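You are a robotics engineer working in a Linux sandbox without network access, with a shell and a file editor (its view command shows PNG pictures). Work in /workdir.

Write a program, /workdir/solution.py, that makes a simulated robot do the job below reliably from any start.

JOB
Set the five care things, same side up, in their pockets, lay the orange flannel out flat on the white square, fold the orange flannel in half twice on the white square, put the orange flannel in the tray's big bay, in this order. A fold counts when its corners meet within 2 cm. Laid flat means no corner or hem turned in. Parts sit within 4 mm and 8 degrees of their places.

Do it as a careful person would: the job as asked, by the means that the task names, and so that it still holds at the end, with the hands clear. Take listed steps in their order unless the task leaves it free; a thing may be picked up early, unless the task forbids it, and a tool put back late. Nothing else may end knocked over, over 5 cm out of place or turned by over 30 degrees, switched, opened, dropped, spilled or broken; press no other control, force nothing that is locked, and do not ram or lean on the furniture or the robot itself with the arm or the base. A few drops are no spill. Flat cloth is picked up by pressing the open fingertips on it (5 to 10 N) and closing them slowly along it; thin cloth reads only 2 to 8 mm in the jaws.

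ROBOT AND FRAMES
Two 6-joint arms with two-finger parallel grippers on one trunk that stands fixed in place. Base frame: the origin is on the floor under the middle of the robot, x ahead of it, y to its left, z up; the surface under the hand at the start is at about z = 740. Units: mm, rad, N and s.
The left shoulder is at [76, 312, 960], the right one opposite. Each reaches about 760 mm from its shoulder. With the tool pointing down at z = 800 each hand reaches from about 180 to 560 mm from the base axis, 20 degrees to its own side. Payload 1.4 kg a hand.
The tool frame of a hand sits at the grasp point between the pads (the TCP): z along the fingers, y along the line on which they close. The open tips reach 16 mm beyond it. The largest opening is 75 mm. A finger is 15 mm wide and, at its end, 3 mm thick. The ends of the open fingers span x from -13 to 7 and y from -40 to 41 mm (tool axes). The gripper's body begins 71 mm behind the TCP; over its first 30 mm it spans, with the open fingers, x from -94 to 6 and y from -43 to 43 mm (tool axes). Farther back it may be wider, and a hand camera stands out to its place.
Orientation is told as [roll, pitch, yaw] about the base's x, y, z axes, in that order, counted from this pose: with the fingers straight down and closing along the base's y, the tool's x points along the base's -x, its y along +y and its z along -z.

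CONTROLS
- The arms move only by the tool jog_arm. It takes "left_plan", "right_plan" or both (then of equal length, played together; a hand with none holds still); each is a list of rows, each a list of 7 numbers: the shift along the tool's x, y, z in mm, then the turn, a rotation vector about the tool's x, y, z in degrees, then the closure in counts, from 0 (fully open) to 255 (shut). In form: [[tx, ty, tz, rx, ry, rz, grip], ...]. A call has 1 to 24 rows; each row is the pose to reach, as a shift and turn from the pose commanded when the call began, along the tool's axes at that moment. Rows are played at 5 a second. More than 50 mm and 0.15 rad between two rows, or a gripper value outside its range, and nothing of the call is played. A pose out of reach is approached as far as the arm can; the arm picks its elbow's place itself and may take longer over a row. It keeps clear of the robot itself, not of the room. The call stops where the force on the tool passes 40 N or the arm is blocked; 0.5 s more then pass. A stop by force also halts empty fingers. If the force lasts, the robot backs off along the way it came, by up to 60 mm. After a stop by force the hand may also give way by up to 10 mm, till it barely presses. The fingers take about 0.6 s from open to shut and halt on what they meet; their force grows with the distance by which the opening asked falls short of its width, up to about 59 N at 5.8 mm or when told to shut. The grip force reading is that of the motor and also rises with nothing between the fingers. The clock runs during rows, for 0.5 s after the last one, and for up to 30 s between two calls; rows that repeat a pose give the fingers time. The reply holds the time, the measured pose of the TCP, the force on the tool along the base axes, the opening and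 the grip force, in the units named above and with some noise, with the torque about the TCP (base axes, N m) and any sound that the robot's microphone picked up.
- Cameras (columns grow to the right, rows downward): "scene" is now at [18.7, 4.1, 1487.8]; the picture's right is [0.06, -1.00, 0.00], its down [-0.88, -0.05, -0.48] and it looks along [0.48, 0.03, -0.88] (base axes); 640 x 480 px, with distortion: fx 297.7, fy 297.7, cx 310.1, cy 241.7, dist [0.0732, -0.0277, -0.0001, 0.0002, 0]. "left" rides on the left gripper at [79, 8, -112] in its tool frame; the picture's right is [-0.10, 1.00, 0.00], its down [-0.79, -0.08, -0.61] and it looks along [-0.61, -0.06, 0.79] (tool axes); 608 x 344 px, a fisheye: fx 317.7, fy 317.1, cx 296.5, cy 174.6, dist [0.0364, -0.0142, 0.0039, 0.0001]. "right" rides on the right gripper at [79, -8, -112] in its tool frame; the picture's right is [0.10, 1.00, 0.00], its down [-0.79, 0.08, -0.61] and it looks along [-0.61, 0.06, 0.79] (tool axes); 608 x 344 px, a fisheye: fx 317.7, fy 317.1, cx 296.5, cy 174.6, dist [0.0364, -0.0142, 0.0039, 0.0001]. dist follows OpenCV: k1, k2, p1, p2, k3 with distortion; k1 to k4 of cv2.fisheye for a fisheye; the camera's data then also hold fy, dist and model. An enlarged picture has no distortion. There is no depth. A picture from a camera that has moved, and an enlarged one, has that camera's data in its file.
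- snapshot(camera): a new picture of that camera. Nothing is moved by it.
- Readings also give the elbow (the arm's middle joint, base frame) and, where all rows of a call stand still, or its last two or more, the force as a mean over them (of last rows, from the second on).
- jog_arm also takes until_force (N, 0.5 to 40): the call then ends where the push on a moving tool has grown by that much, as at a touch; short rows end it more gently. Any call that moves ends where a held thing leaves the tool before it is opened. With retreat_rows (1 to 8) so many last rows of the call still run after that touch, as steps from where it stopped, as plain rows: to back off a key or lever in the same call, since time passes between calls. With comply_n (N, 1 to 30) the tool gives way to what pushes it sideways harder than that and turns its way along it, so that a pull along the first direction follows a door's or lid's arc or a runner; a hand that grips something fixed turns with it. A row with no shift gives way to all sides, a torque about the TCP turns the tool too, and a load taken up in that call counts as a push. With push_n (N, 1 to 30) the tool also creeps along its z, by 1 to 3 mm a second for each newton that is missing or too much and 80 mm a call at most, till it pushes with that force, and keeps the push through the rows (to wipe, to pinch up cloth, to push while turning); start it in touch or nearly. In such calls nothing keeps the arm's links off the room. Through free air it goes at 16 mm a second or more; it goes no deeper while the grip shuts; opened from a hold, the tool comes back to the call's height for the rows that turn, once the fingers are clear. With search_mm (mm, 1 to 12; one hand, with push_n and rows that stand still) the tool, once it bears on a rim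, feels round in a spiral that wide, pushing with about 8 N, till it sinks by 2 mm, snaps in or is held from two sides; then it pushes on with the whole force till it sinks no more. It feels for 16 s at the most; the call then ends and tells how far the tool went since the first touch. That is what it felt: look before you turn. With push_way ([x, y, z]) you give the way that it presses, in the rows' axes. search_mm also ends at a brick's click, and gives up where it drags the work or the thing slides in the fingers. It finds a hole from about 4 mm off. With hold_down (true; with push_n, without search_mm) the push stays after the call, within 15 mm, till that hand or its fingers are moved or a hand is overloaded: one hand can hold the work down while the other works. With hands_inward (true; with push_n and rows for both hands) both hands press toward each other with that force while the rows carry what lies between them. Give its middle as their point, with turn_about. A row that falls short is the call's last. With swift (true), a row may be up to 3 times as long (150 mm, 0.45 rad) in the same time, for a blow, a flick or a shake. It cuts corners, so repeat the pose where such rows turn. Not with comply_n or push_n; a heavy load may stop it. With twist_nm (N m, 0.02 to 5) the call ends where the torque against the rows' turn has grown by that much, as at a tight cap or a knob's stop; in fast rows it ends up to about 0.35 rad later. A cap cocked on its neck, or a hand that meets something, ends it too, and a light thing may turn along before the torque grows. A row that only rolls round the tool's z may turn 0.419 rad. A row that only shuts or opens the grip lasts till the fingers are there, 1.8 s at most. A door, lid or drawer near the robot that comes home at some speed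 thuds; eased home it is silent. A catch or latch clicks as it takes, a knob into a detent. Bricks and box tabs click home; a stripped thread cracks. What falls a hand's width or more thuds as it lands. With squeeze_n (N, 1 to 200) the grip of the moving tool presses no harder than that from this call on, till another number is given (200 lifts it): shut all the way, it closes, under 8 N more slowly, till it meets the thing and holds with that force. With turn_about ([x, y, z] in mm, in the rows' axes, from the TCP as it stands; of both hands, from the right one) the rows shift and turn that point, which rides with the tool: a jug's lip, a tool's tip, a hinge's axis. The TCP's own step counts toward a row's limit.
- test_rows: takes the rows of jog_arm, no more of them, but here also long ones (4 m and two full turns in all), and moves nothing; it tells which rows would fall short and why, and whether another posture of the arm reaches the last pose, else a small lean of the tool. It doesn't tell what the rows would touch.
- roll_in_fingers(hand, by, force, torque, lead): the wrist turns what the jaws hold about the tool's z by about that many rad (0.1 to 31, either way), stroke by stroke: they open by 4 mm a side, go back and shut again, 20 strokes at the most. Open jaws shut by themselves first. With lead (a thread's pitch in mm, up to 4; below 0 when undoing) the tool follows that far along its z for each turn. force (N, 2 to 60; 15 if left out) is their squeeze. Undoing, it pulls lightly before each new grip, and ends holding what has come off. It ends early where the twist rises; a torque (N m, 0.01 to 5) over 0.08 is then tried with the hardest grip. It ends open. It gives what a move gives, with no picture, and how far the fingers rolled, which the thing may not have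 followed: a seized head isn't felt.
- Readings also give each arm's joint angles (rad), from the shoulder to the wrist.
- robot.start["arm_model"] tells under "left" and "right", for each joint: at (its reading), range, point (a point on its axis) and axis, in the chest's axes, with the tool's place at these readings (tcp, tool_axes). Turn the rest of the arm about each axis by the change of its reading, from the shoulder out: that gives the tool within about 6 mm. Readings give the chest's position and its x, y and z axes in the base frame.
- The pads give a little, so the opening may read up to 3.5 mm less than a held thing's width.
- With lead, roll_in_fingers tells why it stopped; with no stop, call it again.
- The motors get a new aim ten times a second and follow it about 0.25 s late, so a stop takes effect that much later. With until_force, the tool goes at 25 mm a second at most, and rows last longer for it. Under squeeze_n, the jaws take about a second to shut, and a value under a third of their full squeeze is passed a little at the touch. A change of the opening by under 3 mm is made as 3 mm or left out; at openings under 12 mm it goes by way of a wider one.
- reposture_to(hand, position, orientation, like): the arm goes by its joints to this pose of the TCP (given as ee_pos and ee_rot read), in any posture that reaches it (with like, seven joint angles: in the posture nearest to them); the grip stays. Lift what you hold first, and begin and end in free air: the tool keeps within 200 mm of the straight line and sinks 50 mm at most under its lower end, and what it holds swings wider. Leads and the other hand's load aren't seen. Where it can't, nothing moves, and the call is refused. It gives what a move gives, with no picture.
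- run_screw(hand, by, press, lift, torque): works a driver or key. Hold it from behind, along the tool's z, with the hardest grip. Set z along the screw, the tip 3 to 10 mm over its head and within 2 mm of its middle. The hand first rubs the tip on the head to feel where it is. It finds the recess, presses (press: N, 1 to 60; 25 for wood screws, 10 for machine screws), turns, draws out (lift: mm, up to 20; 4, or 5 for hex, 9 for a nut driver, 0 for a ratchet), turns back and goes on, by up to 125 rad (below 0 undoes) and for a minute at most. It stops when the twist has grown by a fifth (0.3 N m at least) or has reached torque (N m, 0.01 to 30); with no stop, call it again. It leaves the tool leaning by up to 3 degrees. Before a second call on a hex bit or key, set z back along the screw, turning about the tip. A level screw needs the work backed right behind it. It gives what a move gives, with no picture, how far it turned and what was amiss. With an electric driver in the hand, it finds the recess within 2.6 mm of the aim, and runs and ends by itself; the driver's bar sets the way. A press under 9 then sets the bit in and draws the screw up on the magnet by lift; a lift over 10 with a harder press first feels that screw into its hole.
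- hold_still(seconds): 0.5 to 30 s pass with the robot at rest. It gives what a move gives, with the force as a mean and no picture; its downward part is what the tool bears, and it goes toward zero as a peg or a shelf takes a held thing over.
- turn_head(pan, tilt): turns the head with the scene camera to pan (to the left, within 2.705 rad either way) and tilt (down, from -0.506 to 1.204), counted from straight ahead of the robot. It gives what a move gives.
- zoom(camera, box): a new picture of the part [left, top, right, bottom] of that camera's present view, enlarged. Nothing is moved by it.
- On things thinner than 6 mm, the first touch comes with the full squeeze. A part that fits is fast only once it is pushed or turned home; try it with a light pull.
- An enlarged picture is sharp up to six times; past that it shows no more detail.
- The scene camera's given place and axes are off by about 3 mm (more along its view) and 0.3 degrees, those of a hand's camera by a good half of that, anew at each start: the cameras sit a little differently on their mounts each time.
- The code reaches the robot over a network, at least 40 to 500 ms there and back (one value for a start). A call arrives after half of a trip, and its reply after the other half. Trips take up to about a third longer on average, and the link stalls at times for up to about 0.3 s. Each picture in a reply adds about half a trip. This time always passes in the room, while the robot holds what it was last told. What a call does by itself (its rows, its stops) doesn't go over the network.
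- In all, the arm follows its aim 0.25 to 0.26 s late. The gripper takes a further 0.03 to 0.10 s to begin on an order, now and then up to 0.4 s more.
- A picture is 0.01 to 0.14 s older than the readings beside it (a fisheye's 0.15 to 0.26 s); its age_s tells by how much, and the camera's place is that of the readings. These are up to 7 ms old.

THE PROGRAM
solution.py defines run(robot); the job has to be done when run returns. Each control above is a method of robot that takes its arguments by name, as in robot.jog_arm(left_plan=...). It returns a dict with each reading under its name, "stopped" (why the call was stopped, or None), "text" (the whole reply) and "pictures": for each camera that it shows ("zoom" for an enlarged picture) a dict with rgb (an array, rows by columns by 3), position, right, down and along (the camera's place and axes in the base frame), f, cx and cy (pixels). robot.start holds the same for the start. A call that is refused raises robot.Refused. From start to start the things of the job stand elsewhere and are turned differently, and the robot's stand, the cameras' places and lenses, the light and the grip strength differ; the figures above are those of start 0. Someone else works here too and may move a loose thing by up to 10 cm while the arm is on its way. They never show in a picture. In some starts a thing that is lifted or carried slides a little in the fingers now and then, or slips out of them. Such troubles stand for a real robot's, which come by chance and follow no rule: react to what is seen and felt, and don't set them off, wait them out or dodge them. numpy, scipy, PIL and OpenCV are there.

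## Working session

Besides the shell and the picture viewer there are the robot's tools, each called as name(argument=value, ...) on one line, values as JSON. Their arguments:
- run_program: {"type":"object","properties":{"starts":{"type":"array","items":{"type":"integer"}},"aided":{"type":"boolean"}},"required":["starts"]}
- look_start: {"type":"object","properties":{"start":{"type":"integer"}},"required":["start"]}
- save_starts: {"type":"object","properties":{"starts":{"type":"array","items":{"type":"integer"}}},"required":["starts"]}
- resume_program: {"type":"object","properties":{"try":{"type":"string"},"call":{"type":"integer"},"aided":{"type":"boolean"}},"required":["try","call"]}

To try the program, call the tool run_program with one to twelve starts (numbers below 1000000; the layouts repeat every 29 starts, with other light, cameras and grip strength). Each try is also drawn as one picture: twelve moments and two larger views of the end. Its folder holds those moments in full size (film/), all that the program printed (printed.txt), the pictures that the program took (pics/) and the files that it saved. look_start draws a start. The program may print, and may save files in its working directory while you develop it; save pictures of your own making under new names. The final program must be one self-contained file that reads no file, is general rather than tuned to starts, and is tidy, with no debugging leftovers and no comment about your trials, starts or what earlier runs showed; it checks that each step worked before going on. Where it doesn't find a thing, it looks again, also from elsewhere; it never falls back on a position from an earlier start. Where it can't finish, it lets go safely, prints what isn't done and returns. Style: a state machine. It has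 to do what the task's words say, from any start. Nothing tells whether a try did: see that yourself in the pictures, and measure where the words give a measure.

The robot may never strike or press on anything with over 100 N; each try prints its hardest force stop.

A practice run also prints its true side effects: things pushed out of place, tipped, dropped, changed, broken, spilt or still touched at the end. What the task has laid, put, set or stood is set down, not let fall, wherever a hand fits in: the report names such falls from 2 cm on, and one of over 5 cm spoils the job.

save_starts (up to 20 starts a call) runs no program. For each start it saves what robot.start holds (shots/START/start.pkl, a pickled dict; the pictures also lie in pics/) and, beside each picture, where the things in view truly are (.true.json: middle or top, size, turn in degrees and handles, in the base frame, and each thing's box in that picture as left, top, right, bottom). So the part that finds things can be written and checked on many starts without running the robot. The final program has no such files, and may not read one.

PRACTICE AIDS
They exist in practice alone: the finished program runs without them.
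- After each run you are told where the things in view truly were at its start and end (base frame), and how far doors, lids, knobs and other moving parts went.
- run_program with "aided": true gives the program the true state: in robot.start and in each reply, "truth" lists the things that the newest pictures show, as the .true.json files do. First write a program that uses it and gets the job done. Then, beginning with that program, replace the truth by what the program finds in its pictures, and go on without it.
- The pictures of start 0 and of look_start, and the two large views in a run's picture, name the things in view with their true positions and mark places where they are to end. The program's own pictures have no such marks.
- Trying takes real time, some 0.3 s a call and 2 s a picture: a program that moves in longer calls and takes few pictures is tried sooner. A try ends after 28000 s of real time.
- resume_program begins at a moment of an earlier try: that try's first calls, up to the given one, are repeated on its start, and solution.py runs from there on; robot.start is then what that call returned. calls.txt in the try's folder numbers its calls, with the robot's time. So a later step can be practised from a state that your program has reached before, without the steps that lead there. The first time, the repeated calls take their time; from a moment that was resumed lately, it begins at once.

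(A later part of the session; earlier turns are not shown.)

View /workdir/v/o.png

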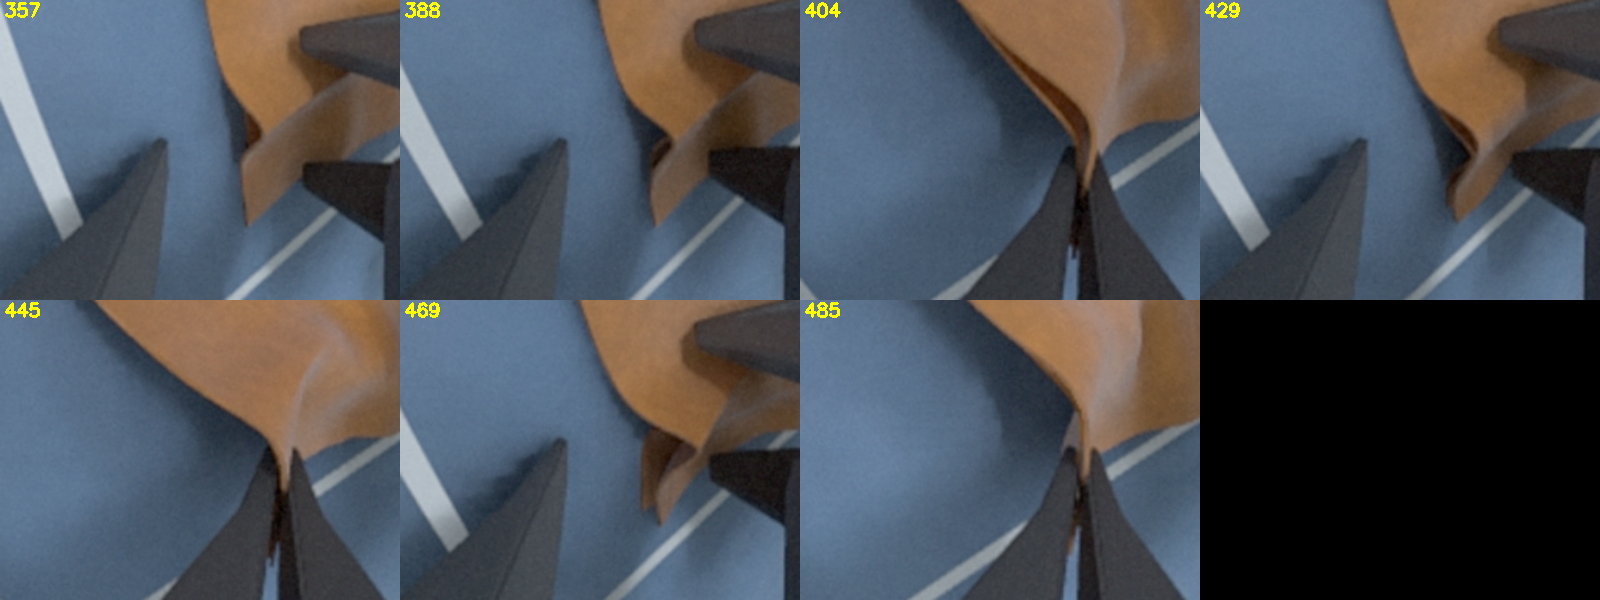

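```bash
cd /workdir; for r in 148 149 150 151 152; do d=$(ls -d runs/${r}_* 2>/dev/null); for x in $d; do echo == $x; grep -E 'STATE (fold_again|stow)|opening|slid|shut right|beneath|TRUE2|TROUBLE' $x/notes.txt | cut -c1-210; done; done; cat src/i_hands.py
```

```text
== runs/148_start128
[64] TROUBLE the wax tin is not where it was
[127] TROUBLE the wax tin is not in the jaws
[290] shut right 2.1 54.3 None
[299] TROUBLE the flannel was not pinched up evenly
[332] shut right 2.1 55.0 None
[348] STATE fold_again 743.0
[362] STATE fold_again 784.2
[365] TROUBLE a row fell short
[375] STATE fold_again 814.1
[386] opening 2.0 8.82 [-14.0, -14.0, -14.0, -14.0, -14.0, -14.0, -14.0, -14.0, 7.0, 8.5, 10.0, 7.5, 5.5, 4.5, 2.5, 1.5, 0.5, -0.5, -1.0] 12.66
[387] slid None 5.36 0.15 -3.31 [-0.97, -4.49, 4.66]
[388] slid None 5.36 0.13 -1.51 [-2.2, -4.16, 3.91]
[390] slid None 5.36 -1.84 3.7 [-5.33, -7.3, 4.34]
[392] shut right 1.9 44.6 None
[398] slid None -2.6 0.48 -1.23 [1.08, 2.65, 2.22]
[403] beneath 0.0 1.7
[415] STATE stow 907.9
[430] opening 14.0 8.09 [-0.5, 0.0, 0.0, 0.0, 0.5, 0.5, 0.5, 0.5, 0.5, 0.5, 1.5, 3.0, 6.0, 11.5, 9.5, 5.5, 5.5, -14.0, -14.0] 18.11
[431] slid None 5.41 0.07 -0.74 [1.41, -2.28, 2.72]
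[432] slid None 5.41 -0.67 0.82 [0.39, -3.36, 3.37]
[434] slid None 5.41 -0.44 1.41 [0.43, -3.73, 3.85]
[436] shut right 3.4 59.3 None
[440] beneath 0.74 3.4
[440] TROUBLE a layer of the flannel was missed
[446] STATE stow 972.5
[458] opening 14.0 6.5 [-1.0, -1.0, -0.5, 0.0, 0.5, 1.0, 1.5, 2.0, 3.0, 3.5, 4.5, 5.5, 5.5, 7.0, 8.0, 7.0, 13.5, -14.0, 16.5] 19.12
[460] opening 14.0 5.77 [-1.0, -0.5, -0.5, 0.0, 0.5, 1.5, 2.0, 2.5, 3.0, 3.5, 4.0, 4.5, 5.5, 6.5, 5.5, 7.0, -14.0, -14.0, 17.0] 15.8
[464] opening 14.0 5.95 [-1.0, -1.0, -0.5, 0.0, 0.0, 1.0, 1.5, 2.0, 2.5, 3.5, 4.5, 5.0, 6.0, 6.0, 6.0, -14.0, -14.0, 17.5, 19.0] 16.14
[465] TROUBLE the flannel's hems did not rise
[472] STATE stow 1024.8
[484] opening 14.0 8.36 [-1.0, -0.5, -0.5, 0.0, 0.5, 1.5, 1.5, 2.5, 3.5, 3.5, 4.5, 5.0, 6.5, 10.0, 11.5, 8.5, 5.0, -14.0, 18.0] 19.32
[485] slid None 5.36 -0.46 -0.19 [1.11, -3.57, 4.44]
[486] slid None 5.36 -0.84 1.08 [0.65, -3.41, 3.73]
[488] slid None 5.36 -1.17 1.87 [0.16, -3.4, 3.16]
[490] shut right 3.4 48.6 None
[494] beneath 0.0 3.4
== runs/149_start128
[2] STATE fold_again 743.0
[16] STATE fold_again 786.4
[31] opening 2.0 6.38 [-14.0, -14.0, -14.0, -14.0, -14.0, -14.0, 4.0, 4.5, 6.5, 8.5, 5.5, 3.5, 3.0, 2.0, 1.0, 0.5, 0.0, 0.0, -0.5] 17.53
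[36] opening 4.0 4.27 [-14.0, -14.0, -14.0, -14.0, -14.0, -14.0, -14.0, 3.0, 4.5, 6.0, 4.0, 3.0, 3.0, 1.5, 1.0, 0.5, 0.0, 0.0, -0.5] 16.31
[40] opening 8.0 3.58 [-14.0, -14.0, -14.0, -14.0, -14.0, -14.0, -14.0, -14.0, 4.5, 7.5, 4.0, 3.5, 3.0, 1.0, 0.5, 0.0, 0.0, 0.0, -0.5] 15.2
[43] TROUBLE the flannel's hems did not rise
[50] STATE fold_again 845.7
[65] opening 2.0 4.77 [-14.0, -14.0, -14.0, -14.0, -14.0, -14.0, 5.0, 5.0, 6.0, 6.0, 4.0, 3.0, 3.0, 2.0, 1.0, 0.5, 0.0, -0.5, -0.5] 17.09
[71] opening 5.0 3.73 [-14.0, -14.0, -14.0, -14.0, -14.0, -14.0, -14.0, 5.0, 6.5, 5.0, 3.5, 3.0, 2.5, 1.0, 0.5, 0.0, 0.0, -0.5, -0.5] 15.82
[76] opening 14.0 7.46 [-14.0, -14.0, -14.0, -14.0, -14.0, -14.0, -14.0, -14.0, -14.0, 5.0, 9.5, 13.0, 15.5, 6.0, 2.5, 1.0, 0.5, 0.0, -0.5] 14.56
[79] slid None 5.13 0.16 -4.9 [-0.09, -3.06, 3.37]
[82] slid None 5.13 -0.19 -1.69 [-1.54, -2.35, 3.16]
[88] slid None 5.13 -0.86 8.97 [-8.59, -6.73, 3.61]
[92] shut right 2.5 56.5 None
[96] beneath 0.13 2.5
[105] slid None -1.96 -0.46 -1.11 [1.92, 2.63, 2.54]
[112] beneath 0.0 2.3
[118] snap TRUE2 max 37 rel [-3, 2] [12, 6] [17, 30] at [289.0, 56.0, 741.0]
[127] flannel [[285.0, 57.0], [411.0, 52.0], [405.0, 176.0], [291.0, 181.0]] [126, 128, 138, 128, 187, 180] 124 TRUE2 max 32 rel [-4, 2] [6, 4] [13, 25] at [289.0, 56.0, 741.0]
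[127] STATE stow 972.7
[139] opening 18.0 8.73 [0.0, 0.0, 0.0, 0.0, 0.0, 0.0, 0.5, 1.0, 1.0, 1.0, 2.0, 3.5, 6.5, 10.5, 10.0, 6.5, 4.0, -14.0, -14.0] 17.34
[142] slid None 5.69 0.15 -0.83 [0.23, -1.67, 1.77]
[145] slid None 5.69 -0.25 0.03 [0.37, -3.28, 3.45]
[151] slid None 5.69 0.35 -0.81 [1.34, -4.9, 4.0]
[155] shut right 4.0 60.0 None
[161] beneath 0.0 4.0
[165] snap TRUE2 max 23 rel [-10, -1] [-6, 1] [7, 9] at [293.0, 141.0, 934.0]
[169] snap TRUE2 max 23 rel [-1, 8] [2, 2] [9, -10] at [612.0, -243.0, 834.0]
[172] snap TRUE2 max 22 rel [0, 7] [2, 1] [7, -10] at [560.0, -201.0, 768.0]
[177] flannel [[529.0, -317.0], [661.0, -326.0], [663.0, -202.0], [535.0, -199.0]] [119, 128, 123, 134, 179, 178] 123 TRUE2 max 26 rel [-2, 10] [0, 5] [10, -6] at [533.0, -205.0, 750.0]
== runs/150_start128
[2] STATE fold_again 743.0
[16] STATE fold_again 786.5
[30] opening 15.0 9.62 [-14.0, -14.0, -14.0, 0.0, 0.0, 0.5, 1.0, 1.0, 2.0, 3.0, 5.0, 7.5, 10.5, 11.0, 9.0, 3.5, 0.0, -1.0, -2.0] 27.12
[31] slid None 4.99 -0.46 -2.13 [-1.95, -2.6, 2.77]
[33] slid None 4.99 -1.98 -1.32 [-0.83, -4.29, 4.48]
[36] slid None 4.99 -2.5 -2.26 [-0.6, -6.31, 4.33]
[40] slid None 4.99 1.82 7.88 [-7.48, -3.09, 3.58]
[43] shut right 2.5 55.4 None
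[46] beneath 0.12 2.5
[53] slid None -2.12 -0.27 -0.25 [1.19, 3.23, 3.11]
[59] beneath 0.0 2.5
[63] snap TRUE2 max 20 rel [-4, 2] [7, 2] [-2, 8] at [276.0, 60.0, 742.0]
[72] flannel [[272.0, 58.0], [400.0, 57.0], [385.0, 186.0], [270.0, 179.0]] [124, 122, 137, 131, 186, 178] 125 TRUE2 max 9 rel [-4, 2] [5, 1] [1, 3] at [277.0, 56.0, 741.0]
[72] STATE stow 898.8
[84] opening 11.0 2.65 [0.5, 0.5, 0.0, 0.0, 0.0, 0.0, 0.5, 1.0, 1.5, 1.5, 2.0, 2.5, 3.0, 2.5, 2.5, 1.5, 11.0, -14.0, 16.0] 24.27
[87] opening 19.0 6.27 [0.0, 0.0, 0.0, 0.0, -0.5, 0.0, 0.5, 0.5, 1.5, 2.0, 2.5, 3.0, 3.5, 4.5, 6.0, 9.0, -14.0, 14.5, 15.5] 23.93
[89] opening 15.0 3.92 [0.0, 0.0, 0.0, 0.0, 0.0, 0.0, 0.0, 0.5, 1.0, 1.0, 1.5, 2.0, 3.0, 4.0, 5.5, -14.0, -14.0, 15.5, 17.0] 22.8
[91] TROUBLE the flannel's hems did not rise
[99] flannel [[288.0, 55.0], [407.0, 51.0], [392.0, 178.0], [272.0, 171.0]] [133, 124, 132, 135, 195, 176] 122 TRUE2 max 21 rel [-21, 1] [-13, -3] [-14, -1] at [305.0, 54.0, 755.0]
[99] STATE stow 952.2
[111] opening 19.0 3.08 [-0.5, -0.5, 0.0, 0.0, 0.0, 1.0, 1.5, 1.5, 1.5, 2.0, 2.5, 2.5, 3.0, 2.0, 3.0, 4.0, 5.5, -14.0, -14.0] 21.6
[113] opening 19.0 3.65 [1.0, 0.5, 0.0, 0.0, 0.5, 0.5, 1.5, 2.0, 2.0, 2.0, 2.0, 2.0, 2.5, 3.0, 4.0, 5.0, 6.5, -14.0, 18.0] 19.92
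[116] opening 19.0 8.5 [1.0, 0.0, -0.5, -0.5, 0.0, 0.5, 1.0, 1.5, 1.5, 2.0, 2.5, 3.5, 5.0, 7.0, 10.0, 12.5, -14.0, 18.0, 18.5] 20.79
[117] slid None 5.47 0.96 -1.14 [0.67, -2.48, 2.3]
[119] slid None 5.47 -7.93 0.92 [3.44, -26.94, 5.38]
[122] slid stopped in row 5 (right hand): the force on the tool passed its limit at 40 N (the readings are from after the stop) (hand on the other arm); the commanded pose is now the measured one 5.47 -14.12 5.
[123] TROUBLE stopped in row 5 (right hand): the force on the tool passed its limit at 40 N (the readings are from after the stop) (hand on the other arm); the commanded pose is now the measured one
[131] flannel [[303.0, 43.0], [422.0, 55.0], [392.0, 180.0], [275.0, 160.0]] [132, 123, 133, 132, 193, 175] 123 TRUE2 max 22 rel [-22, -3] [-16, -5] [-16, -3] at [321.0, 46.0, 755.0]
[131] STATE stow 1012.3
[143] opening 19.0 3.42 [0.0, 0.0, 0.0, 0.5, 0.5, 1.0, 1.5, 1.5, 1.5, 2.0, 2.0, 2.5, 3.0, 3.0, 3.5, 4.0, -14.0, -14.0, -14.0] 22.67
[145] opening 19.0 4.12 [0.5, 0.0, 0.0, 0.5, 0.5, 1.0, 1.5, 1.5, 1.5, 2.0, 2.5, 2.5, 2.5, 3.5, 4.5, 5.0, -14.0, -14.0, 18.5] 21.03
[148] opening 15.0 10.0 [0.0, 0.0, 0.0, 0.0, 0.5, 1.0, 1.0, 1.0, 2.5, 4.5, 7.5, 9.5, 11.0, 12.0, 13.0, -14.0, -14.0, 17.0, 18.5] 21.97
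[149] slid None 5.27 -0.16 -0.79 [0.45, -2.6, 2.88]
[151] slid None 5.27 -0.81 -0.25 [0.78, -4.57, 4.71]
[154] slid None 5.27 -0.28 0.44 [0.73, -3.5, 3.69]
[158] slid None 5.27 -1.19 0.16 [-0.04, -3.94, 4.68]
[161] shut right 4.8 59.7 None
[166] beneath 0.0 4.8
[168] snap TRUE2 max 33 rel [-30, -9] [-27, -9] [-24, -9] at [325.0, 123.0, 938.0]
[172] snap TRUE2 max 32 rel [-5, 30] [-6, 26] [-5, 23] at [609.0, -261.0, 838.0]
[175] snap TRUE2 max 31 rel [-3, 29] [-4, 26] [-3, 22] at [560.0, -220.0, 773.0]
[179] TROUBLE the flannel is not to be seen
[184] flannel [[523.0, -318.0], [651.0, -320.0], [650.0, -195.0], [526.0, -197.0]] [124, 127, 128, 131, 180, 180] 123 TRUE2 max 30 rel [-5, 29] [-6, 24] [-7, 20] at [526.0, -220.0, 750.0]
== runs/151_start3
[2] flannel [[279.0, 63.0], [404.0, 74.0], [373.0, 200.0], [262.0, 185.0]] [127, 122, 140, 129, 190, 176] 126 TRUE2 max 8 rel [1, -3] [-2, 1] [-4, 2] at [278.0, 65.0, 741.0]
[15] opening 10.0 8.27 [-1.0, -0.5, -0.5, 0.0, 0.5, 1.5, 2.0, 2.5, 3.0, 4.0, 5.5, 7.5, 10.0, 8.0, 2.5, 0.5, 0.0, 0.5, 5.0] 20.88
[18] opening 6.0 6.69 [-1.0, -0.5, 0.0, 0.0, 1.0, 1.0, 2.0, 3.0, 3.5, 4.5, 5.5, 8.0, 7.5, 2.0, 1.0, 1.5, 4.5, 7.0, 9.5] 18.06
[27] flannel [[282.0, 61.0], [404.0, 66.0], [379.0, 193.0], [263.0, 180.0]] [131, 123, 136, 132, 193, 176] 125 TRUE2 max 10 rel [0, -3] [-7, -1] [-9, -1] at [290.0, 61.0, 741.0]
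[41] opening 9.0 8.31 [-1.0, -1.0, -0.5, 0.0, 0.5, 1.5, 2.0, 3.0, 4.0, 5.0, 6.5, 8.5, 11.0, 6.0, 4.5, 4.5, 5.5, 8.5, 10.5] 17.76
[46] opening 10.0 9.15 [-1.0, -1.0, -0.5, 0.0, 0.5, 1.0, 1.5, 2.5, 4.0, 6.0, 7.5, 9.0, 11.0, 8.0, 6.0, 5.5, 6.5, 9.0, 11.5] 15.47
[55] flannel [[289.0, 61.0], [406.0, 56.0], [395.0, 184.0], [274.0, 180.0]] [134, 124, 130, 132, 194, 175] 124 TRUE2 max 11 rel [-1, -2] [-8, 1] [-10, 1] at [296.0, 60.0, 741.0]
== runs/152_start3
[2] flannel [[279.0, 63.0], [404.0, 74.0], [373.0, 200.0], [262.0, 185.0]] [127, 122, 140, 129, 190, 176] 126 TRUE2 max 8 rel [1, -3] [-2, 1] [-4, 2] at [278.0, 65.0, 741.0]
[15] opening 10.0 8.41 [-1.0, -0.5, 0.0, 0.0, 0.5, 1.0, 2.0, 2.5, 3.0, 3.5, 5.0, 7.0, 11.0, 5.5, 2.0, 0.5, 0.5, 2.0, 6.5] 21.12
[16] slid None 4.65 -0.51 0.66 [-0.37, -0.73, 1.17]
[18] slid None 4.65 -1.39 0.76 [0.97, -3.85, 2.7]
[21] slid None 4.65 -2.74 0.57 [1.5, -11.78, 6.55]
[25] slid None 4.65 2.06 -6.3 [4.08, -4.11, 4.23]
[28] shut right 3.7 56.9 None
[33] beneath 0.0 3.7
[35] snap TRUE2 max 20 rel [-4, 2] [-12, 6] [-12, 6] at [263.0, 137.0, 929.0]
[38] snap TRUE2 max 18 rel [-4, 1] [-11, 4] [-11, 5] at [346.0, -279.0, 834.0]
[41] snap TRUE2 max 17 rel [-4, -4] [-11, -3] [-11, -3] at [314.0, -349.0, 758.0]
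[46] flannel [[309.0, -371.0], [436.0, -383.0], [444.0, -249.0], [309.0, -245.0]] [124, 118, 116, 126, 174, 169] 131 TRUE2 max 14 rel [-2, -7] [-9, -8] [-8, -10] at [313.0, -354.0, 746.0]
class Hands:
    """Moves of the two arms over the table, and what they learn from their own cameras."""

    TRAVEL = 85.0

    def __init__(self, link, table):
        self.link, self.table = link, table
        self.left, self.right = self.arms = [Arm(link, "left"), Arm(link, "right")]

    @staticmethod
    def parking(arm):
        return pose(tool_axes(arm.sign * 0.6), [225, arm.sign * 565, TABLE + 215])

    @staticmethod
    def lowest(arm, T):
        return apply(T, hand_points(arm.opening))[:, 2].min() - TABLE

    def raised(self, arm, T, height):
        """The pose lifted till no part of the hand is below the height, and drawn in if that is out of reach."""
        lift = UP * max(0.0, height - self.lowest(arm, T))
        inward = unit([*(arm.kin.foot - T[:2, 3]), 0])
        for draw in (0, 15, 30, 50, 80, 120):
            for pitch in (0, 0.15, 0.3, 0.5):
                goal = arm.within_limits(nudged(T, [*(lift + inward * draw), *(np.cross(UP, inward) * pitch)]), 0.16)
                if arm.easy_joints(goal, 0.4) is not None:
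                    return goal
        return T

    def way_to(self, arm, goal, height=TRAVEL):
        """Poses that lead the empty hand up, across and down to the goal."""
        here = arm.tool
        first, last = self.raised(arm, here, height), self.raised(arm, goal, height)
        a, b = arm.need_joints(first), arm.need_joints(last)
        across = [arm.true_pose(a + (b - a) * s) for s in np.linspace(0, 1, 2 + int(np.abs(b - a).max() / 0.3))[1:-1]]
        return [first] + [self.raised(arm, T, height) for T in across] + [last, goal]

    def travel(self, goals, rest=0, height=TRAVEL):
        """Take one empty hand, or both, to their goals."""
        plans = {}
        for arm, goal in goals.items():
            *way, end = self.way_to(arm, goal, height)
            path = arm.path(way, 45)
            plans[arm] = (arm.poses(path + arm.path([end], 20, after=path[-1])), None)
        stopped = play(self.link, {arm: (poses + poses[-1:] * rest, None) for arm, (poses, _) in plans.items()})
        if stopped:
            raise Trouble(stopped)

    def park(self, *arms):
        """Take the hands aside, the one that is farther out first."""
        for arm in sorted(arms or self.arms, key=lambda arm: -arm.tip[0]):
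            if np.linalg.norm(arm.tool[:3, 3] - self.parking(arm)[:3, 3]) > 40:
                self.travel({arm: self.parking(arm)}, 1)
                if arm.adrift:
                    arm.renew_aim()

    @staticmethod
    def back_off(arm, length):
        """Draw the fingers back along themselves, and a little up."""
        arm.play([shifted(arm.aim, (UP * 10 - arm.aim[:3, 2] * length) * s) for s in np.linspace(0.25, 1, 4)])

    def together(self, ways, step, rest=0, **options):
        """Move the hands through their goals in step with each other; gives the reason for a stop, if any."""
        count = max(math.ceil(len(arm.path(way, step)) / len(way)) for arm, way in ways.items())
        plans = {arm: arm.poses(arm.path(way, step, count)) for arm, way in ways.items()}
        return play(self.link, {arm: (poses + poses[-1:] * rest, None) for arm, poses in plans.items()}, **options)

    def press(self, tools, force, rows=8):
        """Take the hands to just over these poses and press their fingertips down. Gives the options that keep the push."""
        for arm in sorted(tools, key=lambda arm: tools[arm][0, 3]):
            above = shifted(tools[arm], UP * 12)
            if np.linalg.norm(apply(above, HAND_BODY) - apply(arm.tool, HAND_BODY), axis=1).max() > 75:
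                self.travel({arm: above}, 3)
            elif arm.move(above, step=15, rest=3):
                raise Trouble(f"the {arm.side} hand has met something")
        options = dict(push_n=force, push_way=[0, 0, 1] if len(tools) > 1 else [*tools][0].down())
        for _ in range(3):
            aims = {arm: shifted(arm.aim, (tool[:3, 3] - arm.tool[:3, 3]) * [0.8, 0.8, 0]) for arm, tool in tools.items()}
            heights = {arm: arm.tip[2] for arm in tools}
            stopped = play(self.link, {arm: ([aim] * rows, None) for arm, aim in aims.items()}, **options)
            note('pressed', stopped, *[(arm.tip - apply(tool, TIP), arm.force) for arm, tool in tools.items()])  #D
            if stopped:
                raise Trouble(stopped)
            if all(arm.force[2] > 0.6 * force or arm.tip[2] > heights[arm] - 1 for arm in tools):
                break
        return options

    def draw(self, drags, force):
        """Press with the fingertips of one hand or of both, draw them along the table and lift them."""
        for drag in drags:
            drag.arm.grip = counts(drag.opening)
        options = self.press({drag.arm: drag.tool for drag in drags}, force)
        ends = {drag.arm: shifted(drag.tool, drag.shift + UP * (drag.arm.tool[2, 3] - drag.tool[2, 3])) for drag in drags}
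        stopped = self.together({arm: [end] for arm, end in ends.items()}, 8, 3, **options)
        note('drawn', stopped, *[(arm.tool[:3, 3] - end[:3, 3], arm.force) for arm, end in ends.items()])  #D
        self.lift_off(ends, 55)

    def lift_off(self, arms, height):
        """End a push by going straight up."""
        rises = [*np.arange(8, height, 12), height, height]
        stopped = play(self.link, {arm: ([shifted(arm.aim, UP * rise) for rise in rises], None) for arm in arms})
        for arm in arms:
            arm.allow_for_creep()
        return stopped

    def shove(self, drag):
        """Lower the fingertips behind something, push it along the table and take them away."""
        arm, above = drag.arm, shifted(drag.tool, UP * 30)
        arm.grip = counts(drag.opening)
        self.travel({arm: above})
        arm.settle(above, drag.tool, 3.0, 2)
        view = arm.picture()
        if drag.thing is None:
            self.sight_tray(arm, view)
        elif fit_thing(view, drag.thing.kind, drag.thing.T, (6, 6, 4, 0.02, 0.02, 0.15), 7.0)[1] < 0.3:
            raise Trouble(f"the {drag.thing.kind.name} is not where it was")
        arm.glide(above, drag.tool, until_force=8)
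        note('behind', arm.tool[:3, 3] - drag.tool[:3, 3], self.link.last['stopped'])  #D
        if arm.tool[2, 3] - drag.tool[2, 3] < 7:
            arm.move(shifted(drag.tool, drag.shift), step=8, rest=3, lead=arm.offset, until_force=18 if drag.thing else 32)
        note('shoved', arm.tool[:3, 3] - drag.tool[:3, 3] - drag.shift, self.link.last['stopped'], arm.force)  #D
        back = -unit(drag.shift) * 9
        arm.play([shifted(arm.aim, back + UP * h) for h in (0, 0, 12, 30)])

    def sight_tray(self, arm, view):
        camera = self.sight(arm, view, Edges())
        if camera is None:
            raise Trouble("the tray is not where it was")
        return camera

    def sight(self, arm, view, tape=TAPE, rough=False):
        """Measure the camera's pose against the tray and the square, and learn from it.
        Gives the measured pose, or None if too little of them was matched."""
        table = self.table
        hidden = hide_things(view, table.things, 12 if rough else 5)
        hidden |= cloth_mask(view, 4)

        def model(_, camera):
            return tape.moved(table.square) + tray_edges(table.tray, camera).moved(table.tray)

        def camera(x):
            return nudged(view.T, x, view.tool[:3, 3])

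        spread = np.array([8, 8, 8, 0.06, 0.06, 0.06]) * (1 if rough else 0.4)
        reaches = (20, 16, 12) * rough + (10, 7, 5, 4, 3, 2, 1.5, 1, 1)
        x, info, share, count = fit_edges([(view, model, hidden)], lambda x, _: (np.eye(4), camera(x)), np.zeros(6),
                                          lambda x: x / spread, reaches)
        note('sight', arm.side, x[:3], np.degrees(x[3:]), share, count)  #D
        if share < (0.55 if len(tape) else 0.4) or count < 60:
            return None
        measured = camera(x)
        arm.learn(view, measured, info)
        arm.place(view)
        return measured

    def calibrate(self, arm):
        """Look at the tray and the square from several postures, to learn the arm's errors."""
        square, tray = self.table.square[:3, 3], self.table.tray[:3, 3]
        own, other = (square, tray) if arm is self.left else (tray, square)
        middle = (2 * square + tray) / 3 if arm is self.left else (2 * square + tray) / 3 - [60, 0, 0]
        stations = [(own, 0, 0, 170), (own, -1.0, 0, 120), (own, 1.0, 0.1, 120), (own, 0.2, 0.45, 100),
                    (middle, 0.9 * arm.sign, 0, 110), (middle, -0.5 * arm.sign, 0.3, 110), (own, -0.3, -0.1, 150),
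                    (own, 0.5, 0.2, 190), (own, -0.5, 0.2, 140)]
        for target, roll, tilt, height in stations:
            heading = arm.bearing(target) + roll
            goal = pose(tool_axes(heading, tilt), target + rot_z(heading) @ [-70 - 150 * tilt, 0, height])
            inward = unit([*(arm.kin.foot - goal[:2, 3]), 0])
            goals = [shifted(goal, inward * d) for d in range(0, 200, 25)]
            goal = next((T for T in goals if arm.comfortable(T) and T[0, 3] > 230), None)
            if goal is not None and len(arm.sightings) < 6:
                self.travel({arm: goal}, 4, 100)
                self.sight(arm, arm.picture(), rough=len(arm.sightings) < 3)
        self.park(arm)
        if len(arm.sightings) < 3:
            raise Trouble(f"the {arm.side} hand's camera does not find the tray or the square")
```

```bash
cd /workdir; d=runs/153_start100; ls -l --time-style=full-iso $d | head -20; ls -l --time-style=full-iso $d/pics | awk '{print $7,$9}' | grep png | sed -n '1p;20p;40p;60p;80p;100p;120p;$p'; ls $d/pics/*.png | wc -l; grep STATE $d/notes.txt | awk '{printf "%s%s:%s ", $1,$3,$4}'; nproc; head -5 $d/calls.txt
```

```text
total 15800
-rw-r--r-- 1 agent agent   10072 1970-01-01 00:00:00.000000000 +0000 calls.txt
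-rw-r--r-- 1 agent agent 4638206 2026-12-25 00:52:07.435496282 +0000 ck_fold_again.pkl
-rw-r--r-- 1 agent agent 4638184 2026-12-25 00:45:25.187481581 +0000 ck_fold_once.pkl
-rw-r--r-- 1 agent agent 4638493 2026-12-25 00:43:53.395478226 +0000 ck_spread.pkl
drwxr-xr-x 2 agent agent    4096 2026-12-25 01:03:37.751521513 +0000 film
-rw-r--r-- 1 agent agent  940672 1970-01-01 00:00:00.000000000 +0000 film.png
-rw-r--r-- 1 agent agent 1090986 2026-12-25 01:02:55.883519983 +0000 log.pkl
-rw-r--r-- 1 agent agent   29391 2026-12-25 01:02:55.881642634 +0000 notes.txt
drwxr-xr-x 2 agent agent   12288 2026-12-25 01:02:55.785778010 +0000 pics
-rw-r--r-- 1 agent agent     596 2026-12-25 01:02:55.875519982 +0000 printed.txt
-rw-r--r-- 1 agent agent  154035 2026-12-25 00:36:44.504601525 +0000 solution.py
00:00:00.000000000 000_left.png
00:00:00.000000000 034_right.png
00:00:00.000000000 117_left.png
00:00:00.000000000 190_left.png
00:00:00.000000000 276_right.png
00:00:00.000000000 386_zoom.png
00:00:00.000000000 544_scene.png
00:00:00.000000000 551_zoom.png
127
[0]find:0.0 [38]plan:84.8 [38]drag:84.8 [44]look:104.6 [49]plan:110.4 [49]carry:110.4 [68]look:157.0 [71]plan:161.1 [71]carry:161.1 [94]look:218.3 [98]plan:225.3 [98]carry:225.3 [103]look:237.2 [107]plan:240.4 [107]carry:240.4 [123]look:278.5 [126]plan:282.5 [126]carry:282.5 [150]look:341.9 [154]plan:349.3 [154]carry:349.3 [169]look:386.2 [174]plan:392.4 [174]carry:392.4 [190]look:433.5 [193]plan:437.9 [193]examine:437.9 [195]spread:437.9 [204]examine:471.9 [210]spread:483.3 [217]examine:506.5 [223]spread:518.9 [223]fold_once:518.9 [242]recover:561.0 [242]examine:561.0 [248]spread:573.2 [255]examine:599.6 [262]spread:614.1 [262]fold_once:614.1 [280]recover:655.7 [280]examine:655.7 [286]spread:668.1 [293]examine:693.0 [300]spread:707.4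 [300]fold_once:707.4 [320]examine:758.7 [326]fold_again:771.2 [334]examine:805.1 [341]fold_again:819.3 [366]recover:875.6 [367]examine:878.5 [373]fold_again:892.1 [405]recover:958.2 [407]examine:964.1 [413]fold_again:977.6 [446]recover:1046.3 [448]examine:1052.2 [454]fold_again:1065.7 [486]recover:1132.3 [488]examine:1138.3 [494]fold_again:1152.0 [494]recover:1152.0 [494]examine:1152.0 [496]fold_again:1152.0 [496]recover:1152.0 [496]examine:1152.0 [498]fold_again:1152.0 [498]recover:1152.0 [498]examine:1152.0 [500]fold_again:1152.0 [500]recover:1152.0 [500]examine:1152.0 [502]fold_again:1152.0 [502]stop:1152.0 2
1 2.6 s jog_arm
2 5.3 s jog_arm
3 5.8 s snapshot
4 6.6 s zoom
5 7.5 s zoom
```

```bash
cd /workdir; cat src/e_arm.py
```

```text
class Trouble(Exception):
    """A step could not be done."""


class Missing(Trouble):
    """Something is not to be seen."""


def counts(opening):
    return float(np.clip(255 * (1 - opening / 75.0), 0, 255))


TIP = np.array([3.0, 0.0, 16.0])


def tips_at(point, yaw, tilt=0.0):
    """The tool's pose with the middle between the fingertips at the point."""
    R = tool_axes(yaw, tilt)
    return pose(R, np.asarray(point, float) - R @ TIP)


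class Arm:
    """One arm. Its readings are off by unknown joint and mount errors, which it learns from its
    camera; all poses given to it and by it are the corrected ones."""

    SPREAD = np.array([0.03] * 6 + [7.0] * 3 + [2.0] * 3 + [0.003] * 3)
    FRICTION = np.array([0.002, 0.006, 0.005, 0.009, 0.01, 0.01])

    def __init__(self, link, side):
        self.link, self.side = link, side
        self.sign = 1 if side == "left" else -1
        self.kin = Kinematics(link.last, side)
        self.errors = np.zeros(len(self.SPREAD))
        self.sightings = []
        self.aim = self.read()
        self.mount = inverse(self.aim) @ View(link.last["pictures"][side]).T
        self.grip = counts(self.opening)
        self.offset, self.sense, self.table_colour = np.zeros(6), np.ones(6), None
        self.adrift, self.creep = False, -UP

    @property
    def opening(self):
        return self.link.last[self.side + "_opening"]

    @property
    def joints(self):
        return np.array(self.link.last[self.side + "_joint angles"])[self.kin.used]

    @property
    def force(self):
        last = self.link.last
        return np.array(last.get(self.side + "_mean force", last[self.side + "_contact_force"]))

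    @property
    def torque(self):
        return np.array(self.link.last[self.side + "_ft_torque"])

    @property
    def tip(self):
        return apply(self.tool, TIP)

    def down(self):
        """The way down, in the axes of the next call's rows."""
        return (-self.aim[2, :3]).round(4).tolist()

    def read(self):
        return reading_pose(self.link.last, self.side)

    def allow_for_creep(self):
        """A push moves the commanded pose on by a length that only the readings show."""
        self.aim = shifted(self.aim, self.creep * (self.creep @ (self.read()[:3, 3] - self.aim[:3, 3])))

    def renew_aim(self):
        """Stops and pushes leave the commanded pose uncertain; a move to a pose named outright makes it known again."""
        like = np.array(self.link.last[self.side + "_joint angles"], float)
        angles = Rotation.from_matrix(self.aim[:3, :3] @ TOOL_DOWN).as_euler("xyz")
        try:
            self.link.call("reposture_to", hand=self.side, position=self.aim[:3, 3].tolist(), orientation=angles.tolist(),
                           like=like.tolist())
        except self.link.robot.Refused as refusal:
            note('REFUSED', refusal)  #D
            return
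        self.adrift = False

    def sag(self, q):
        """How the wrist gives under the gripper's weight."""
        T, points, axes = self.kin.chain(q)
        moments = (np.cross(points[5] + 40 * T[:3, 2] - points, -UP) * axes).sum(1)
        return moments * np.array([0, 0, 0, 8e-5, 4e-5, 0])

    def correction(self, q, errors, sag=None):
        sag = self.sag(q) if sag is None else sag
        return pose(np.eye(3), errors[6:9]) @ self.kin.forward(q + errors[:6] + sag) @ inverse(self.kin.forward(q))

    @property
    def tool(self):
        return self.correction(self.joints, self.errors) @ self.read()

    def true_mount(self, errors):
        return nudged(self.mount, errors[9:])

    def picture(self):
        """A picture from the hand's camera, with its best known pose and the gripper masked."""
        view = View(self.link.call("snapshot", camera=self.side)["pictures"][self.side])
        view.joints, view.read = self.joints, view.T @ inverse(self.mount)
        view.mount = self.mount
        view.hidden = gripper_mask(view, self.opening)
        view.table = self.table_colour = table_colour(view, self.table_colour)
        self.place(view)
        return view

    def place(self, view):
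        view.tool = self.correction(view.joints, self.errors) @ view.read
        view.T = view.tool @ self.true_mount(self.errors)

    def learn(self, view, camera, info):
        """Take in a measured camera pose (info: its weight, for shifts and turns about the tool)."""
        spread = np.linalg.inv(info + 1e-6 * np.eye(6)) * 2 + np.diag([0.7] * 3 + [0.002] * 3) ** 2
        weight = np.linalg.cholesky(np.linalg.inv(spread)).T
        self.sightings.append((view.joints, self.sag(view.joints), view.read, camera, view.tool[:3, 3], weight))
        self.sightings = self.sightings[:8] + self.sightings[8:][-14:]
        for _ in range(2):
            info, pull = np.diag(self.SPREAD ** -2), -self.errors / self.SPREAD ** 2
            for q, sag, read, camera, about, weight in self.sightings:
                tool = self.correction(q, self.errors, sag) @ read
                expected = tool @ self.true_mount(self.errors)
                step = camera @ inverse(expected)
                miss = weight @ np.concatenate([apply(step, about) - about, rotvec(step[:3, :3])])
                R, lever = tool[:3, :3], about - expected[:3, 3]
                J = np.zeros((6, len(self.errors)))
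                J[:, :6] = self.kin.jacobian(q + self.errors[:6])[1]
                J[:3, 6:9], J[:3, 9:12], J[3:, 12:] = np.eye(3), R, R
                J[:3, 12:] = np.cross(R.T, lever).T
                J = weight @ J
                trust = 1 / (1 + miss @ miss / 36) if len(self.sightings) > 3 else 1.0
                info += trust * J.T @ J
                pull += trust * J.T @ miss
            self.errors = self.errors + np.linalg.solve(info, pull)

    def joints_for(self, goal):
        """The joint readings at which the tool truly stands at the goal, or None."""
        q = self.kin.solve(shifted(goal, -self.errors[6:9]), 0.1)
        if q is None:
            return None
        q = q - self.errors[:6] - self.sag(q)
        return q if q[2] > 0.3 and self.kin.within(q, 0.015) else None

    def bearing(self, point):
        return math.atan2(point[1] - self.kin.foot[1], point[0] - self.kin.foot[0])

    def easy_joints(self, goal, bend=0.55):
        """The joint angles at the goal if it is in reach with room to spare in the elbow and the wrist."""
        q = self.kin.solve(shifted(goal, -self.errors[6:9]))
        if q is None:
            return None
        q = q - self.errors[:6]
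        return q if q[2] > bend and self.kin.within(q, 0.07) else None

    def comfortable(self, goal, bend=0.62):
        return self.easy_joints(goal, bend) is not None

    def least_tilt(self, points, yaw, most=0.85, least=0.0):
        """The smallest tilt about the level closing line at which the fingertips reach all the points."""
        for tilt in np.arange(least, most + 0.01, 0.05):
            if all(self.comfortable(tips_at(p, yaw, tilt)) for p in points):
                return tilt
        return None

    def aim_joints(self):
        q = self.kin.solve(self.aim, 0.1)
        return self.joints if q is None else q

    def true_pose(self, q):
        return self.correction(q, self.errors) @ self.kin.forward(q)

    def path(self, goals, step, count=None, after=None):
        """Joint readings along straight lines through the goals, about `step` mm apart."""
        q0 = self.aim_joints() if after is None else after
        p0 = self.true_pose(q0)[:3, 3]
        rows = []
        for goal in goals:
            q1 = self.need_joints(goal)
            turns = [self.kin.forward(q0 + (q1 - q0) * s)[:3, :3] for s in np.linspace(0, 1, 5)]
            turn = 4 * max(np.linalg.norm(rotvec(a.T @ b)) for a, b in zip(turns, turns[1:]))
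            n = count or max(1, math.ceil(np.linalg.norm(goal[:3, 3] - p0) / step), math.ceil(turn / min(0.13, step / 200)))
            for s in np.arange(1, n) / n:
                q = q0 + (q1 - q0) * s
                R = self.true_pose(q)[:3, :3]
                straight = self.joints_for(pose(R, p0 + (goal[:3, 3] - p0) * s))
                rows.append(q if straight is None else straight)
            rows.append(q1)
            q0, p0 = q1, goal[:3, 3]
        return rows

    def poses(self, path):
        """The poses to command for a path, split where a step would be too long for one row."""
        poses, q0, T0 = [], self.aim_joints(), self.aim
        for q in path:
            T = self.kin.forward(q)
            n = max(math.ceil(np.linalg.norm(T[:3, 3] - T0[:3, 3]) / 47),
                    math.ceil(np.linalg.norm(rotvec(T0[:3, :3].T @ T[:3, :3])) / 0.14))
            poses += [self.kin.forward(q0 + (q - q0) * i / n) for i in range(1, n)] + [T]
            q0, T0 = q, T
        return poses

    def rows(self, poses, grips=None):
        grips = [self.grip] * len(poses) if grips is None else grips
        steps = [inverse(self.aim) @ T for T in poses]
        return [[round(float(v), 3) for v in (*D[:3, 3], *np.degrees(rotvec(D[:3, :3])), g)] for D, g in zip(steps, grips)]

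    def play(self, poses, grips=None, **options):
        """Command the poses; gives the reason for a stop, if any."""
        return play(self.link, {self: (poses, grips)}, **options)

    def move(self, *goals, step=40.0, rest=0, lead=0.0, **options):
        path = self.path(goals, step, after=self.aim_joints() - lead)
        poses = self.poses([q + lead for q in path])
        return self.play(poses + poses[-1:] * rest, **options)

    def need_joints(self, goal):
        q = self.joints_for(goal)
        if q is None:
            raise Trouble(f"the {self.side} hand does not reach {np.round(goal[:3, 3])}")
        return q

    def settle(self, goal, onward, tolerance=1.0, tries=4):
        """Come to rest right on the goal, about to go on toward the pose `onward`.

        Friction holds each joint back from its command by an amount that stays the same as long as
        it moves the same way. So the arm takes a run-up, and learns by how much the command must lead."""
        target = self.need_joints(goal)
        way = self.need_joints(between(goal, onward, 10 / np.linalg.norm(onward[:3, 3] - goal[:3, 3]))) - target
        self.sense = np.where(np.abs(way) > 0.0008, np.sign(way), self.sense)
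        run_up = self.sense * np.maximum(np.abs(way) * 1.3, self.FRICTION * 2 + 0.005)
        for attempt in range(tries):
            stopped = self.play(self.poses([target + self.lead - run_up * s for s in (1, 1, 0.6, 0.3, 0.1, 0, 0, 0, 0)]))
            if stopped:
                raise Trouble(stopped)
            reached = self.kin.solve(self.read(), 0.1)
            miss = inverse(goal) @ self.tool
            note('settle', miss[:3, 3], np.degrees(rotvec(miss[:3, :3])), (self.lead * 1000).round(), ((target - reached) * 1000).round(1), self.sense)  #D
            if reached is None or np.linalg.norm(miss[:2, 3]) + 0.4 * abs(miss[2, 3]) + 50 * np.linalg.norm(rotvec(miss[:3, :3])) < tolerance:
                return
            self.offset = self.offset + np.clip(target - reached, -0.03, 0.03) * (0.9 if attempt == 0 else 0.6)

    @property
    def lead(self):
        return self.offset + self.FRICTION * self.sense

    def glide(self, start, goal, step=5.0, rest=2, **options):
        """Go on in a straight line from where the arm has settled."""
        n = max(1, math.ceil(np.linalg.norm(goal[:3, 3] - start[:3, 3]) / step))
        path = [self.need_joints(between(start, goal, min(1, i / n))) + self.lead for i in range(1, n + 1 + rest)]
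        return self.play(self.poses(path), **options)

    def shut(self):
        """Shut the nearly closed jaws on cloth in one go, since the last bit of a gradual closing gets lost."""
        for attempt in range(3):
            if attempt:
                self.play([self.aim] * 2, [counts(6)] * 2)
            self.play([self.aim] * 3, [255.0] * 3, squeeze_n=200)
            note('shut', self.side, self.opening, self.link.last[self.side + "_grasp_force"], self.link.last['stopped'])  #D
            if self.link.last[self.side + "_grasp_force"] > 30:
                break

    def within_limits(self, aim, margin=0.03):
        """The pose to command instead of one for which joints would have to pass their ends."""
        q = self.kin.solve(aim, 0.7)
        return aim if q is None else self.kin.forward(np.clip(q, self.kin.range[:, 0] + margin, self.kin.range[:, 1] - margin))

    def set_opening(self, opening, rows=1, rest=1, **options):
        grips = list(np.linspace(self.grip, counts(opening), rows + 1)[1:]) + [counts(opening)] * rest
        return self.play([self.aim] * len(grips), grips, **options)


def play(link, plans, **options):
    """Play the poses and grips of one arm or of both together, in as many calls as it takes."""
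    length = max(len(poses) for poses, _ in plans.values())
    for first in range(0, length, 24):
        rows, ends = {}, {}
        for arm, (poses, grips) in plans.items():
            take = [min(i, len(poses) - 1) for i in range(first, min(length, first + 24))]
            rows[arm.side + "_plan"] = arm.rows([poses[i] for i in take], grips and [grips[i] for i in take])
            ends[arm] = poses[take[-1]]
        reply = link.call("jog_arm", **rows, **options)
        stopped = reply["stopped"] or ("a row fell short" if "hand out of reach" in reply["text"] else None)
        for arm, end in ends.items():
            arm.grip, arm.adrift = rows[arm.side + "_plan"][-1][6], arm.adrift or bool(stopped) or "push_n" in options
            if "push_n" in options:
                arm.creep = arm.aim[:3, :3] @ options["push_way"]
            arm.aim = arm.read() if stopped else end
            if "push_n" in options:
                arm.allow_for_creep()
        if stopped:
            return stopped
    return None


class Link:
    """The calls to the robot, and its newest readings."""

    def __init__(self, robot):
        self.robot, self.last = robot, robot.start

    def call(self, name, **arguments):
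        reply = getattr(self.robot, name)(**arguments)
        if "left_ee_pos" in reply:
            self.last = reply
        return reply
```

```bash
cd /workdir; sed -n '/STATE spread/,/STATE fold_again/p' runs/153_start100/notes.txt | cut -c1-220; for x in runs/1[2-4]*; do grep -H -E 'uneven' $x/notes.txt 2>/dev/null | cut -c6-120; done | tail -50
```

```text
[195] STATE spread 437.9
[195] checkpoint spread 195
[195] spread 0 3 True
[199] pressed None (array([4.4884924 , 5.29308931, 4.53501757]), array([-2.84, -2.81,  1.98])) (array([-1.02943125, -0.37654588,  2.74044511]), array([-1.33, -0.1 ,  0.77]))
[200] pressed None (array([4.91472762, 4.36778252, 5.02860793]), array([2.15, 1.17, 6.62])) (array([ 0.86078839, -0.0719312 , -8.11520585]), array([-2.61,  0.35,  1.69]))
[201] pressed None (array([4.00569748, 4.6052041 , 4.60978474]), array([3.24, 1.72, 5.31])) (array([ 0.97770218,  0.24714003, -7.25184484]), array([ 2.65, -0.25,  6.89]))
[203] drawn None (array([22.18043678, 18.5234227 , -0.47944318]), array([3.27, 0.95, 7.21])) (array([6.20491416, 1.23889317, 3.32805467]), array([3.34, 0.53, 7.35]))
[204] STATE examine 471.9
[210] flannel [[267.0, 54.0], [520.0, 47.0], [512.0, 300.0], [265.0, 302.0]] [-2, -1, 4, 4, 9, -4] 249 
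[210] STATE spread 483.3
[210] stretch [0, 2] 8.51 0.5
[214] pressed None (array([-1.13711403, -0.12740419,  3.52633321]), array([-0.77, -0.97,  1.87])) (array([-0.09703193, -0.1189412 , -0.56819577]), array([-1.92,  0.03,  0.82]))
[215] pressed None (array([-0.61364279, -0.37259324,  3.6077932 ]), array([-1.37, -0.89,  5.24])) (array([ 0.55553999, -0.2085881 , -8.36593842]), array([-2.37, -0.04,  3.1 ]))
[216] drawn None (array([3.66784175, 6.2113036 , 0.67577298]), array([2.29, 3.67, 6.84])) (array([-3.71905889, -3.18425013,  0.4200654 ]), array([-3.46, -1.2 ,  4.94]))
[217] STATE examine 506.5
[223] flannel [[267.0, 52.0], [520.0, 47.0], [516.0, 303.0], [265.0, 301.0]] [-2, -4, 1, 3, 3, -4] 250 
[223] STATE spread 518.9
[223] STATE fold_once 518.9
[223] checkpoint fold_once 223
[226] corners right [[-1.0, 5.1], [1.0, 4.7]]
[227] corners left [[-0.8, 3.3], [-5.8, 3.2]]
[229] pressed None (array([-0.9552735 , -1.71382128,  2.56319736]), array([-0.86, -1.64,  9.04]))
[231] pressed None (array([-1.65440257, -1.27750671, -6.73831328]), array([-0.71,  1.64,  8.92]))
[232] pinched 6.2 6.8 None
[233] shut right 2.2 54.3 None
[234] shut left 2.3 50.4 None
[236] corners right [[-4.4, 0.7], [8.6, 14.0]]
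[236] uneven 3.71 [np.float64(110.35010733466207), np.float64(114.06417688520621)] 2.2
[237] corners left [[-3.2, 2.2], [-7.6, 8.9]]
[237] uneven -10.11 [np.float64(103.83094872824533), np.float64(93.72429986886094)] 2.3
[242] TROUBLE the flannel was not pinched up evenly
[242] STATE recover 561.0
[242] STATE examine 561.0
[248] flannel [[275.0, 52.0], [521.0, 62.0], [483.0, 313.0], [274.0, 304.0]] [5, -3, 43, 1, 23, 10] 241 
[248] STATE spread 573.2
[248] stretch [3, 2] 43.33 0.5
[252] pressed None (array([ 4.47838601, 10.91910777, 10.57656434]), array([-1.96, -4.47,  2.56])) (array([ 0.32176491, -0.19982893,  1.46054941]), array([-0.86, -0.03,  0.84]))
[253] pressed None (array([ 4.02389067, 10.25353867, 10.0660127 ]), array([-1.22, -2.7 ,  4.18])) (array([ 1.60838723, -2.0554301 , -8.20497948]), array([-0.82, -0.01,  4.46]))
[254] drawn None (array([10.92219532, 14.34783465,  1.1875917 ]), array([1.83, 0.3 , 4.04])) (array([-1.03450469, -2.22815141,  0.11261394]), array([-1.34,  0.1 ,  5.13]))
[255] STATE examine 599.6
[262] flannel [[268.0, 59.0], [518.0, 63.0], [506.0, 318.0], [258.0, 311.0]] [2, -3, 5, -1, 4, -3] 250 
[262] STATE spread 614.1
[262] STATE fold_once 614.1
[265] corners right [[-1.9, 5.1], [1.2, 5.3]]
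[266] corners left [[-1.4, 2.9], [-4.3, 1.0]]
[268] pressed None (array([-1.15019456, -1.33991754,  2.40348465]), array([-2.27, -2.54,  8.89]))
[270] pressed None (array([-2.69777969, -2.03151056, -6.08092954]), array([-1.31,  1.71,  8.84]))
[271] pinched 7.3 6.8 None
[272] shut right 2.2 42.8 None
[273] shut left 2.2 49.6 None
[275] corners right [[14.9, 5.6], [8.4, 6.8]]
[275] uneven 25.05 [np.float64(88.81275161858454), np.float64(113.86465247554736)] 2.2
[280] TROUBLE the flannel was not pinched up evenly
[280] STATE recover 655.7
[280] STATE examine 655.7
[286] flannel [[271.0, 62.0], [518.0, 68.0], [489.0, 324.0], [267.0, 312.0]] [5, -6, 29, 2, 16, 6] 243 
[286] STATE spread 668.1
[286] stretch [3, 2] 29.27 0.5
[290] pressed None (array([ 6.13637055, 15.16821704, 10.84456412]), array([-1.91, -4.51,  2.23])) (array([-0.28599158, -0.8914009 ,  0.20232333]), array([-2.19, -0.57,  0.74]))
[291] pressed None (array([ 4.42950696, 12.25914152, 10.31034989]), array([0.15, 0.79, 4.67])) (array([ 0.25030398, -0.46874034, -8.4758677 ]), array([-2.56, -0.31,  2.94]))
[292] drawn None (array([ 8.08636293, 15.21326616,  0.63344403]), array([-0.14, -2.86,  3.05])) (array([-3.98652729, -1.92385082,  0.67336448]), array([-3.09,  0.06,  4.06]))
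[293] STATE examine 693.0
[300] flannel [[267.0, 67.0], [516.0, 68.0], [508.0, 326.0], [257.0, 319.0]] [3, -6, 1, 0, 3, -4] 251 
[300] STATE spread 707.4
[300] STATE fold_once 707.4
[303] corners right [[-2.2, 5.7], [0.6, 5.0]]
[304] corners left [[-1.3, 3.2], [-5.0, 1.6]]
[306] pressed None (array([-0.66119401, -1.35095163,  2.74230577]), array([-1.6 , -2.66,  8.49]))
[308] pressed None (array([-1.8091527 , -1.72554334, -6.48639986]), array([-0.93,  1.78,  8.94]))
[309] pinched 6.0 5.9 None
[310] shut right 2.2 55.8 None
[311] shut left 2.2 55.8 None
[313] corners right [[14.0, -8.2], [-7.5, -1.8]]
[313] uneven 6.73 [np.float64(89.82768489420937), np.float64(96.55712653843392)] 2.2
[314] corners left [[-4.8, -7.7], [3.9, -4.8]]
[314] uneven -1.29 [np.float64(106.81224008000514), np.float64(105.52128682020994)] 2.2
[315] hang 2.2 2.2
[320] STATE examine 758.7
[326] flannel [[307.0, 44.0], [427.0, 28.0], [439.0, 283.0], [314.0, 297.0]] [130, -4, 126, -1, 83, 65] 176 
[326] STATE fold_again 771.2
141_start22/notes.txt:[343] uneven 1.25 [np.float64(108.45535800124055), np.float64(109.70979202241462)] 2.4
141_start22/notes.txt:[344] uneven -7.29 [np.float64(105.3374727636573), np.float64(98.04756329521105)] 2.4
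141_start3/notes.txt:[316] uneven 0.07 [np.float64(109.83161278172699), np.float64(109.89895287485339)] 2.1
141_start3/notes.txt:[317] uneven -5.37 [np.float64(107.55622785559814), np.float64(102.18604941367403)] 2.2
148_start128/notes.txt:[293] uneven 0.09 [np.float64(109.62197275059212), np.float64(109.71436499665452)] 2.1
148_start128/notes.txt:[294] uneven -14.74 [np.float64(101.72927481853428), np.float64(86.98703770028278)] 2.3
148_start128/notes.txt:[335] uneven -0.24 [np.float64(108.81669589875823), np.float64(108.57914640254245)] 2.1
148_start128/notes.txt:[336] uneven -2.69 [np.float64(104.18349666212607), np.float64(101.4956627923252)] 2.1
```

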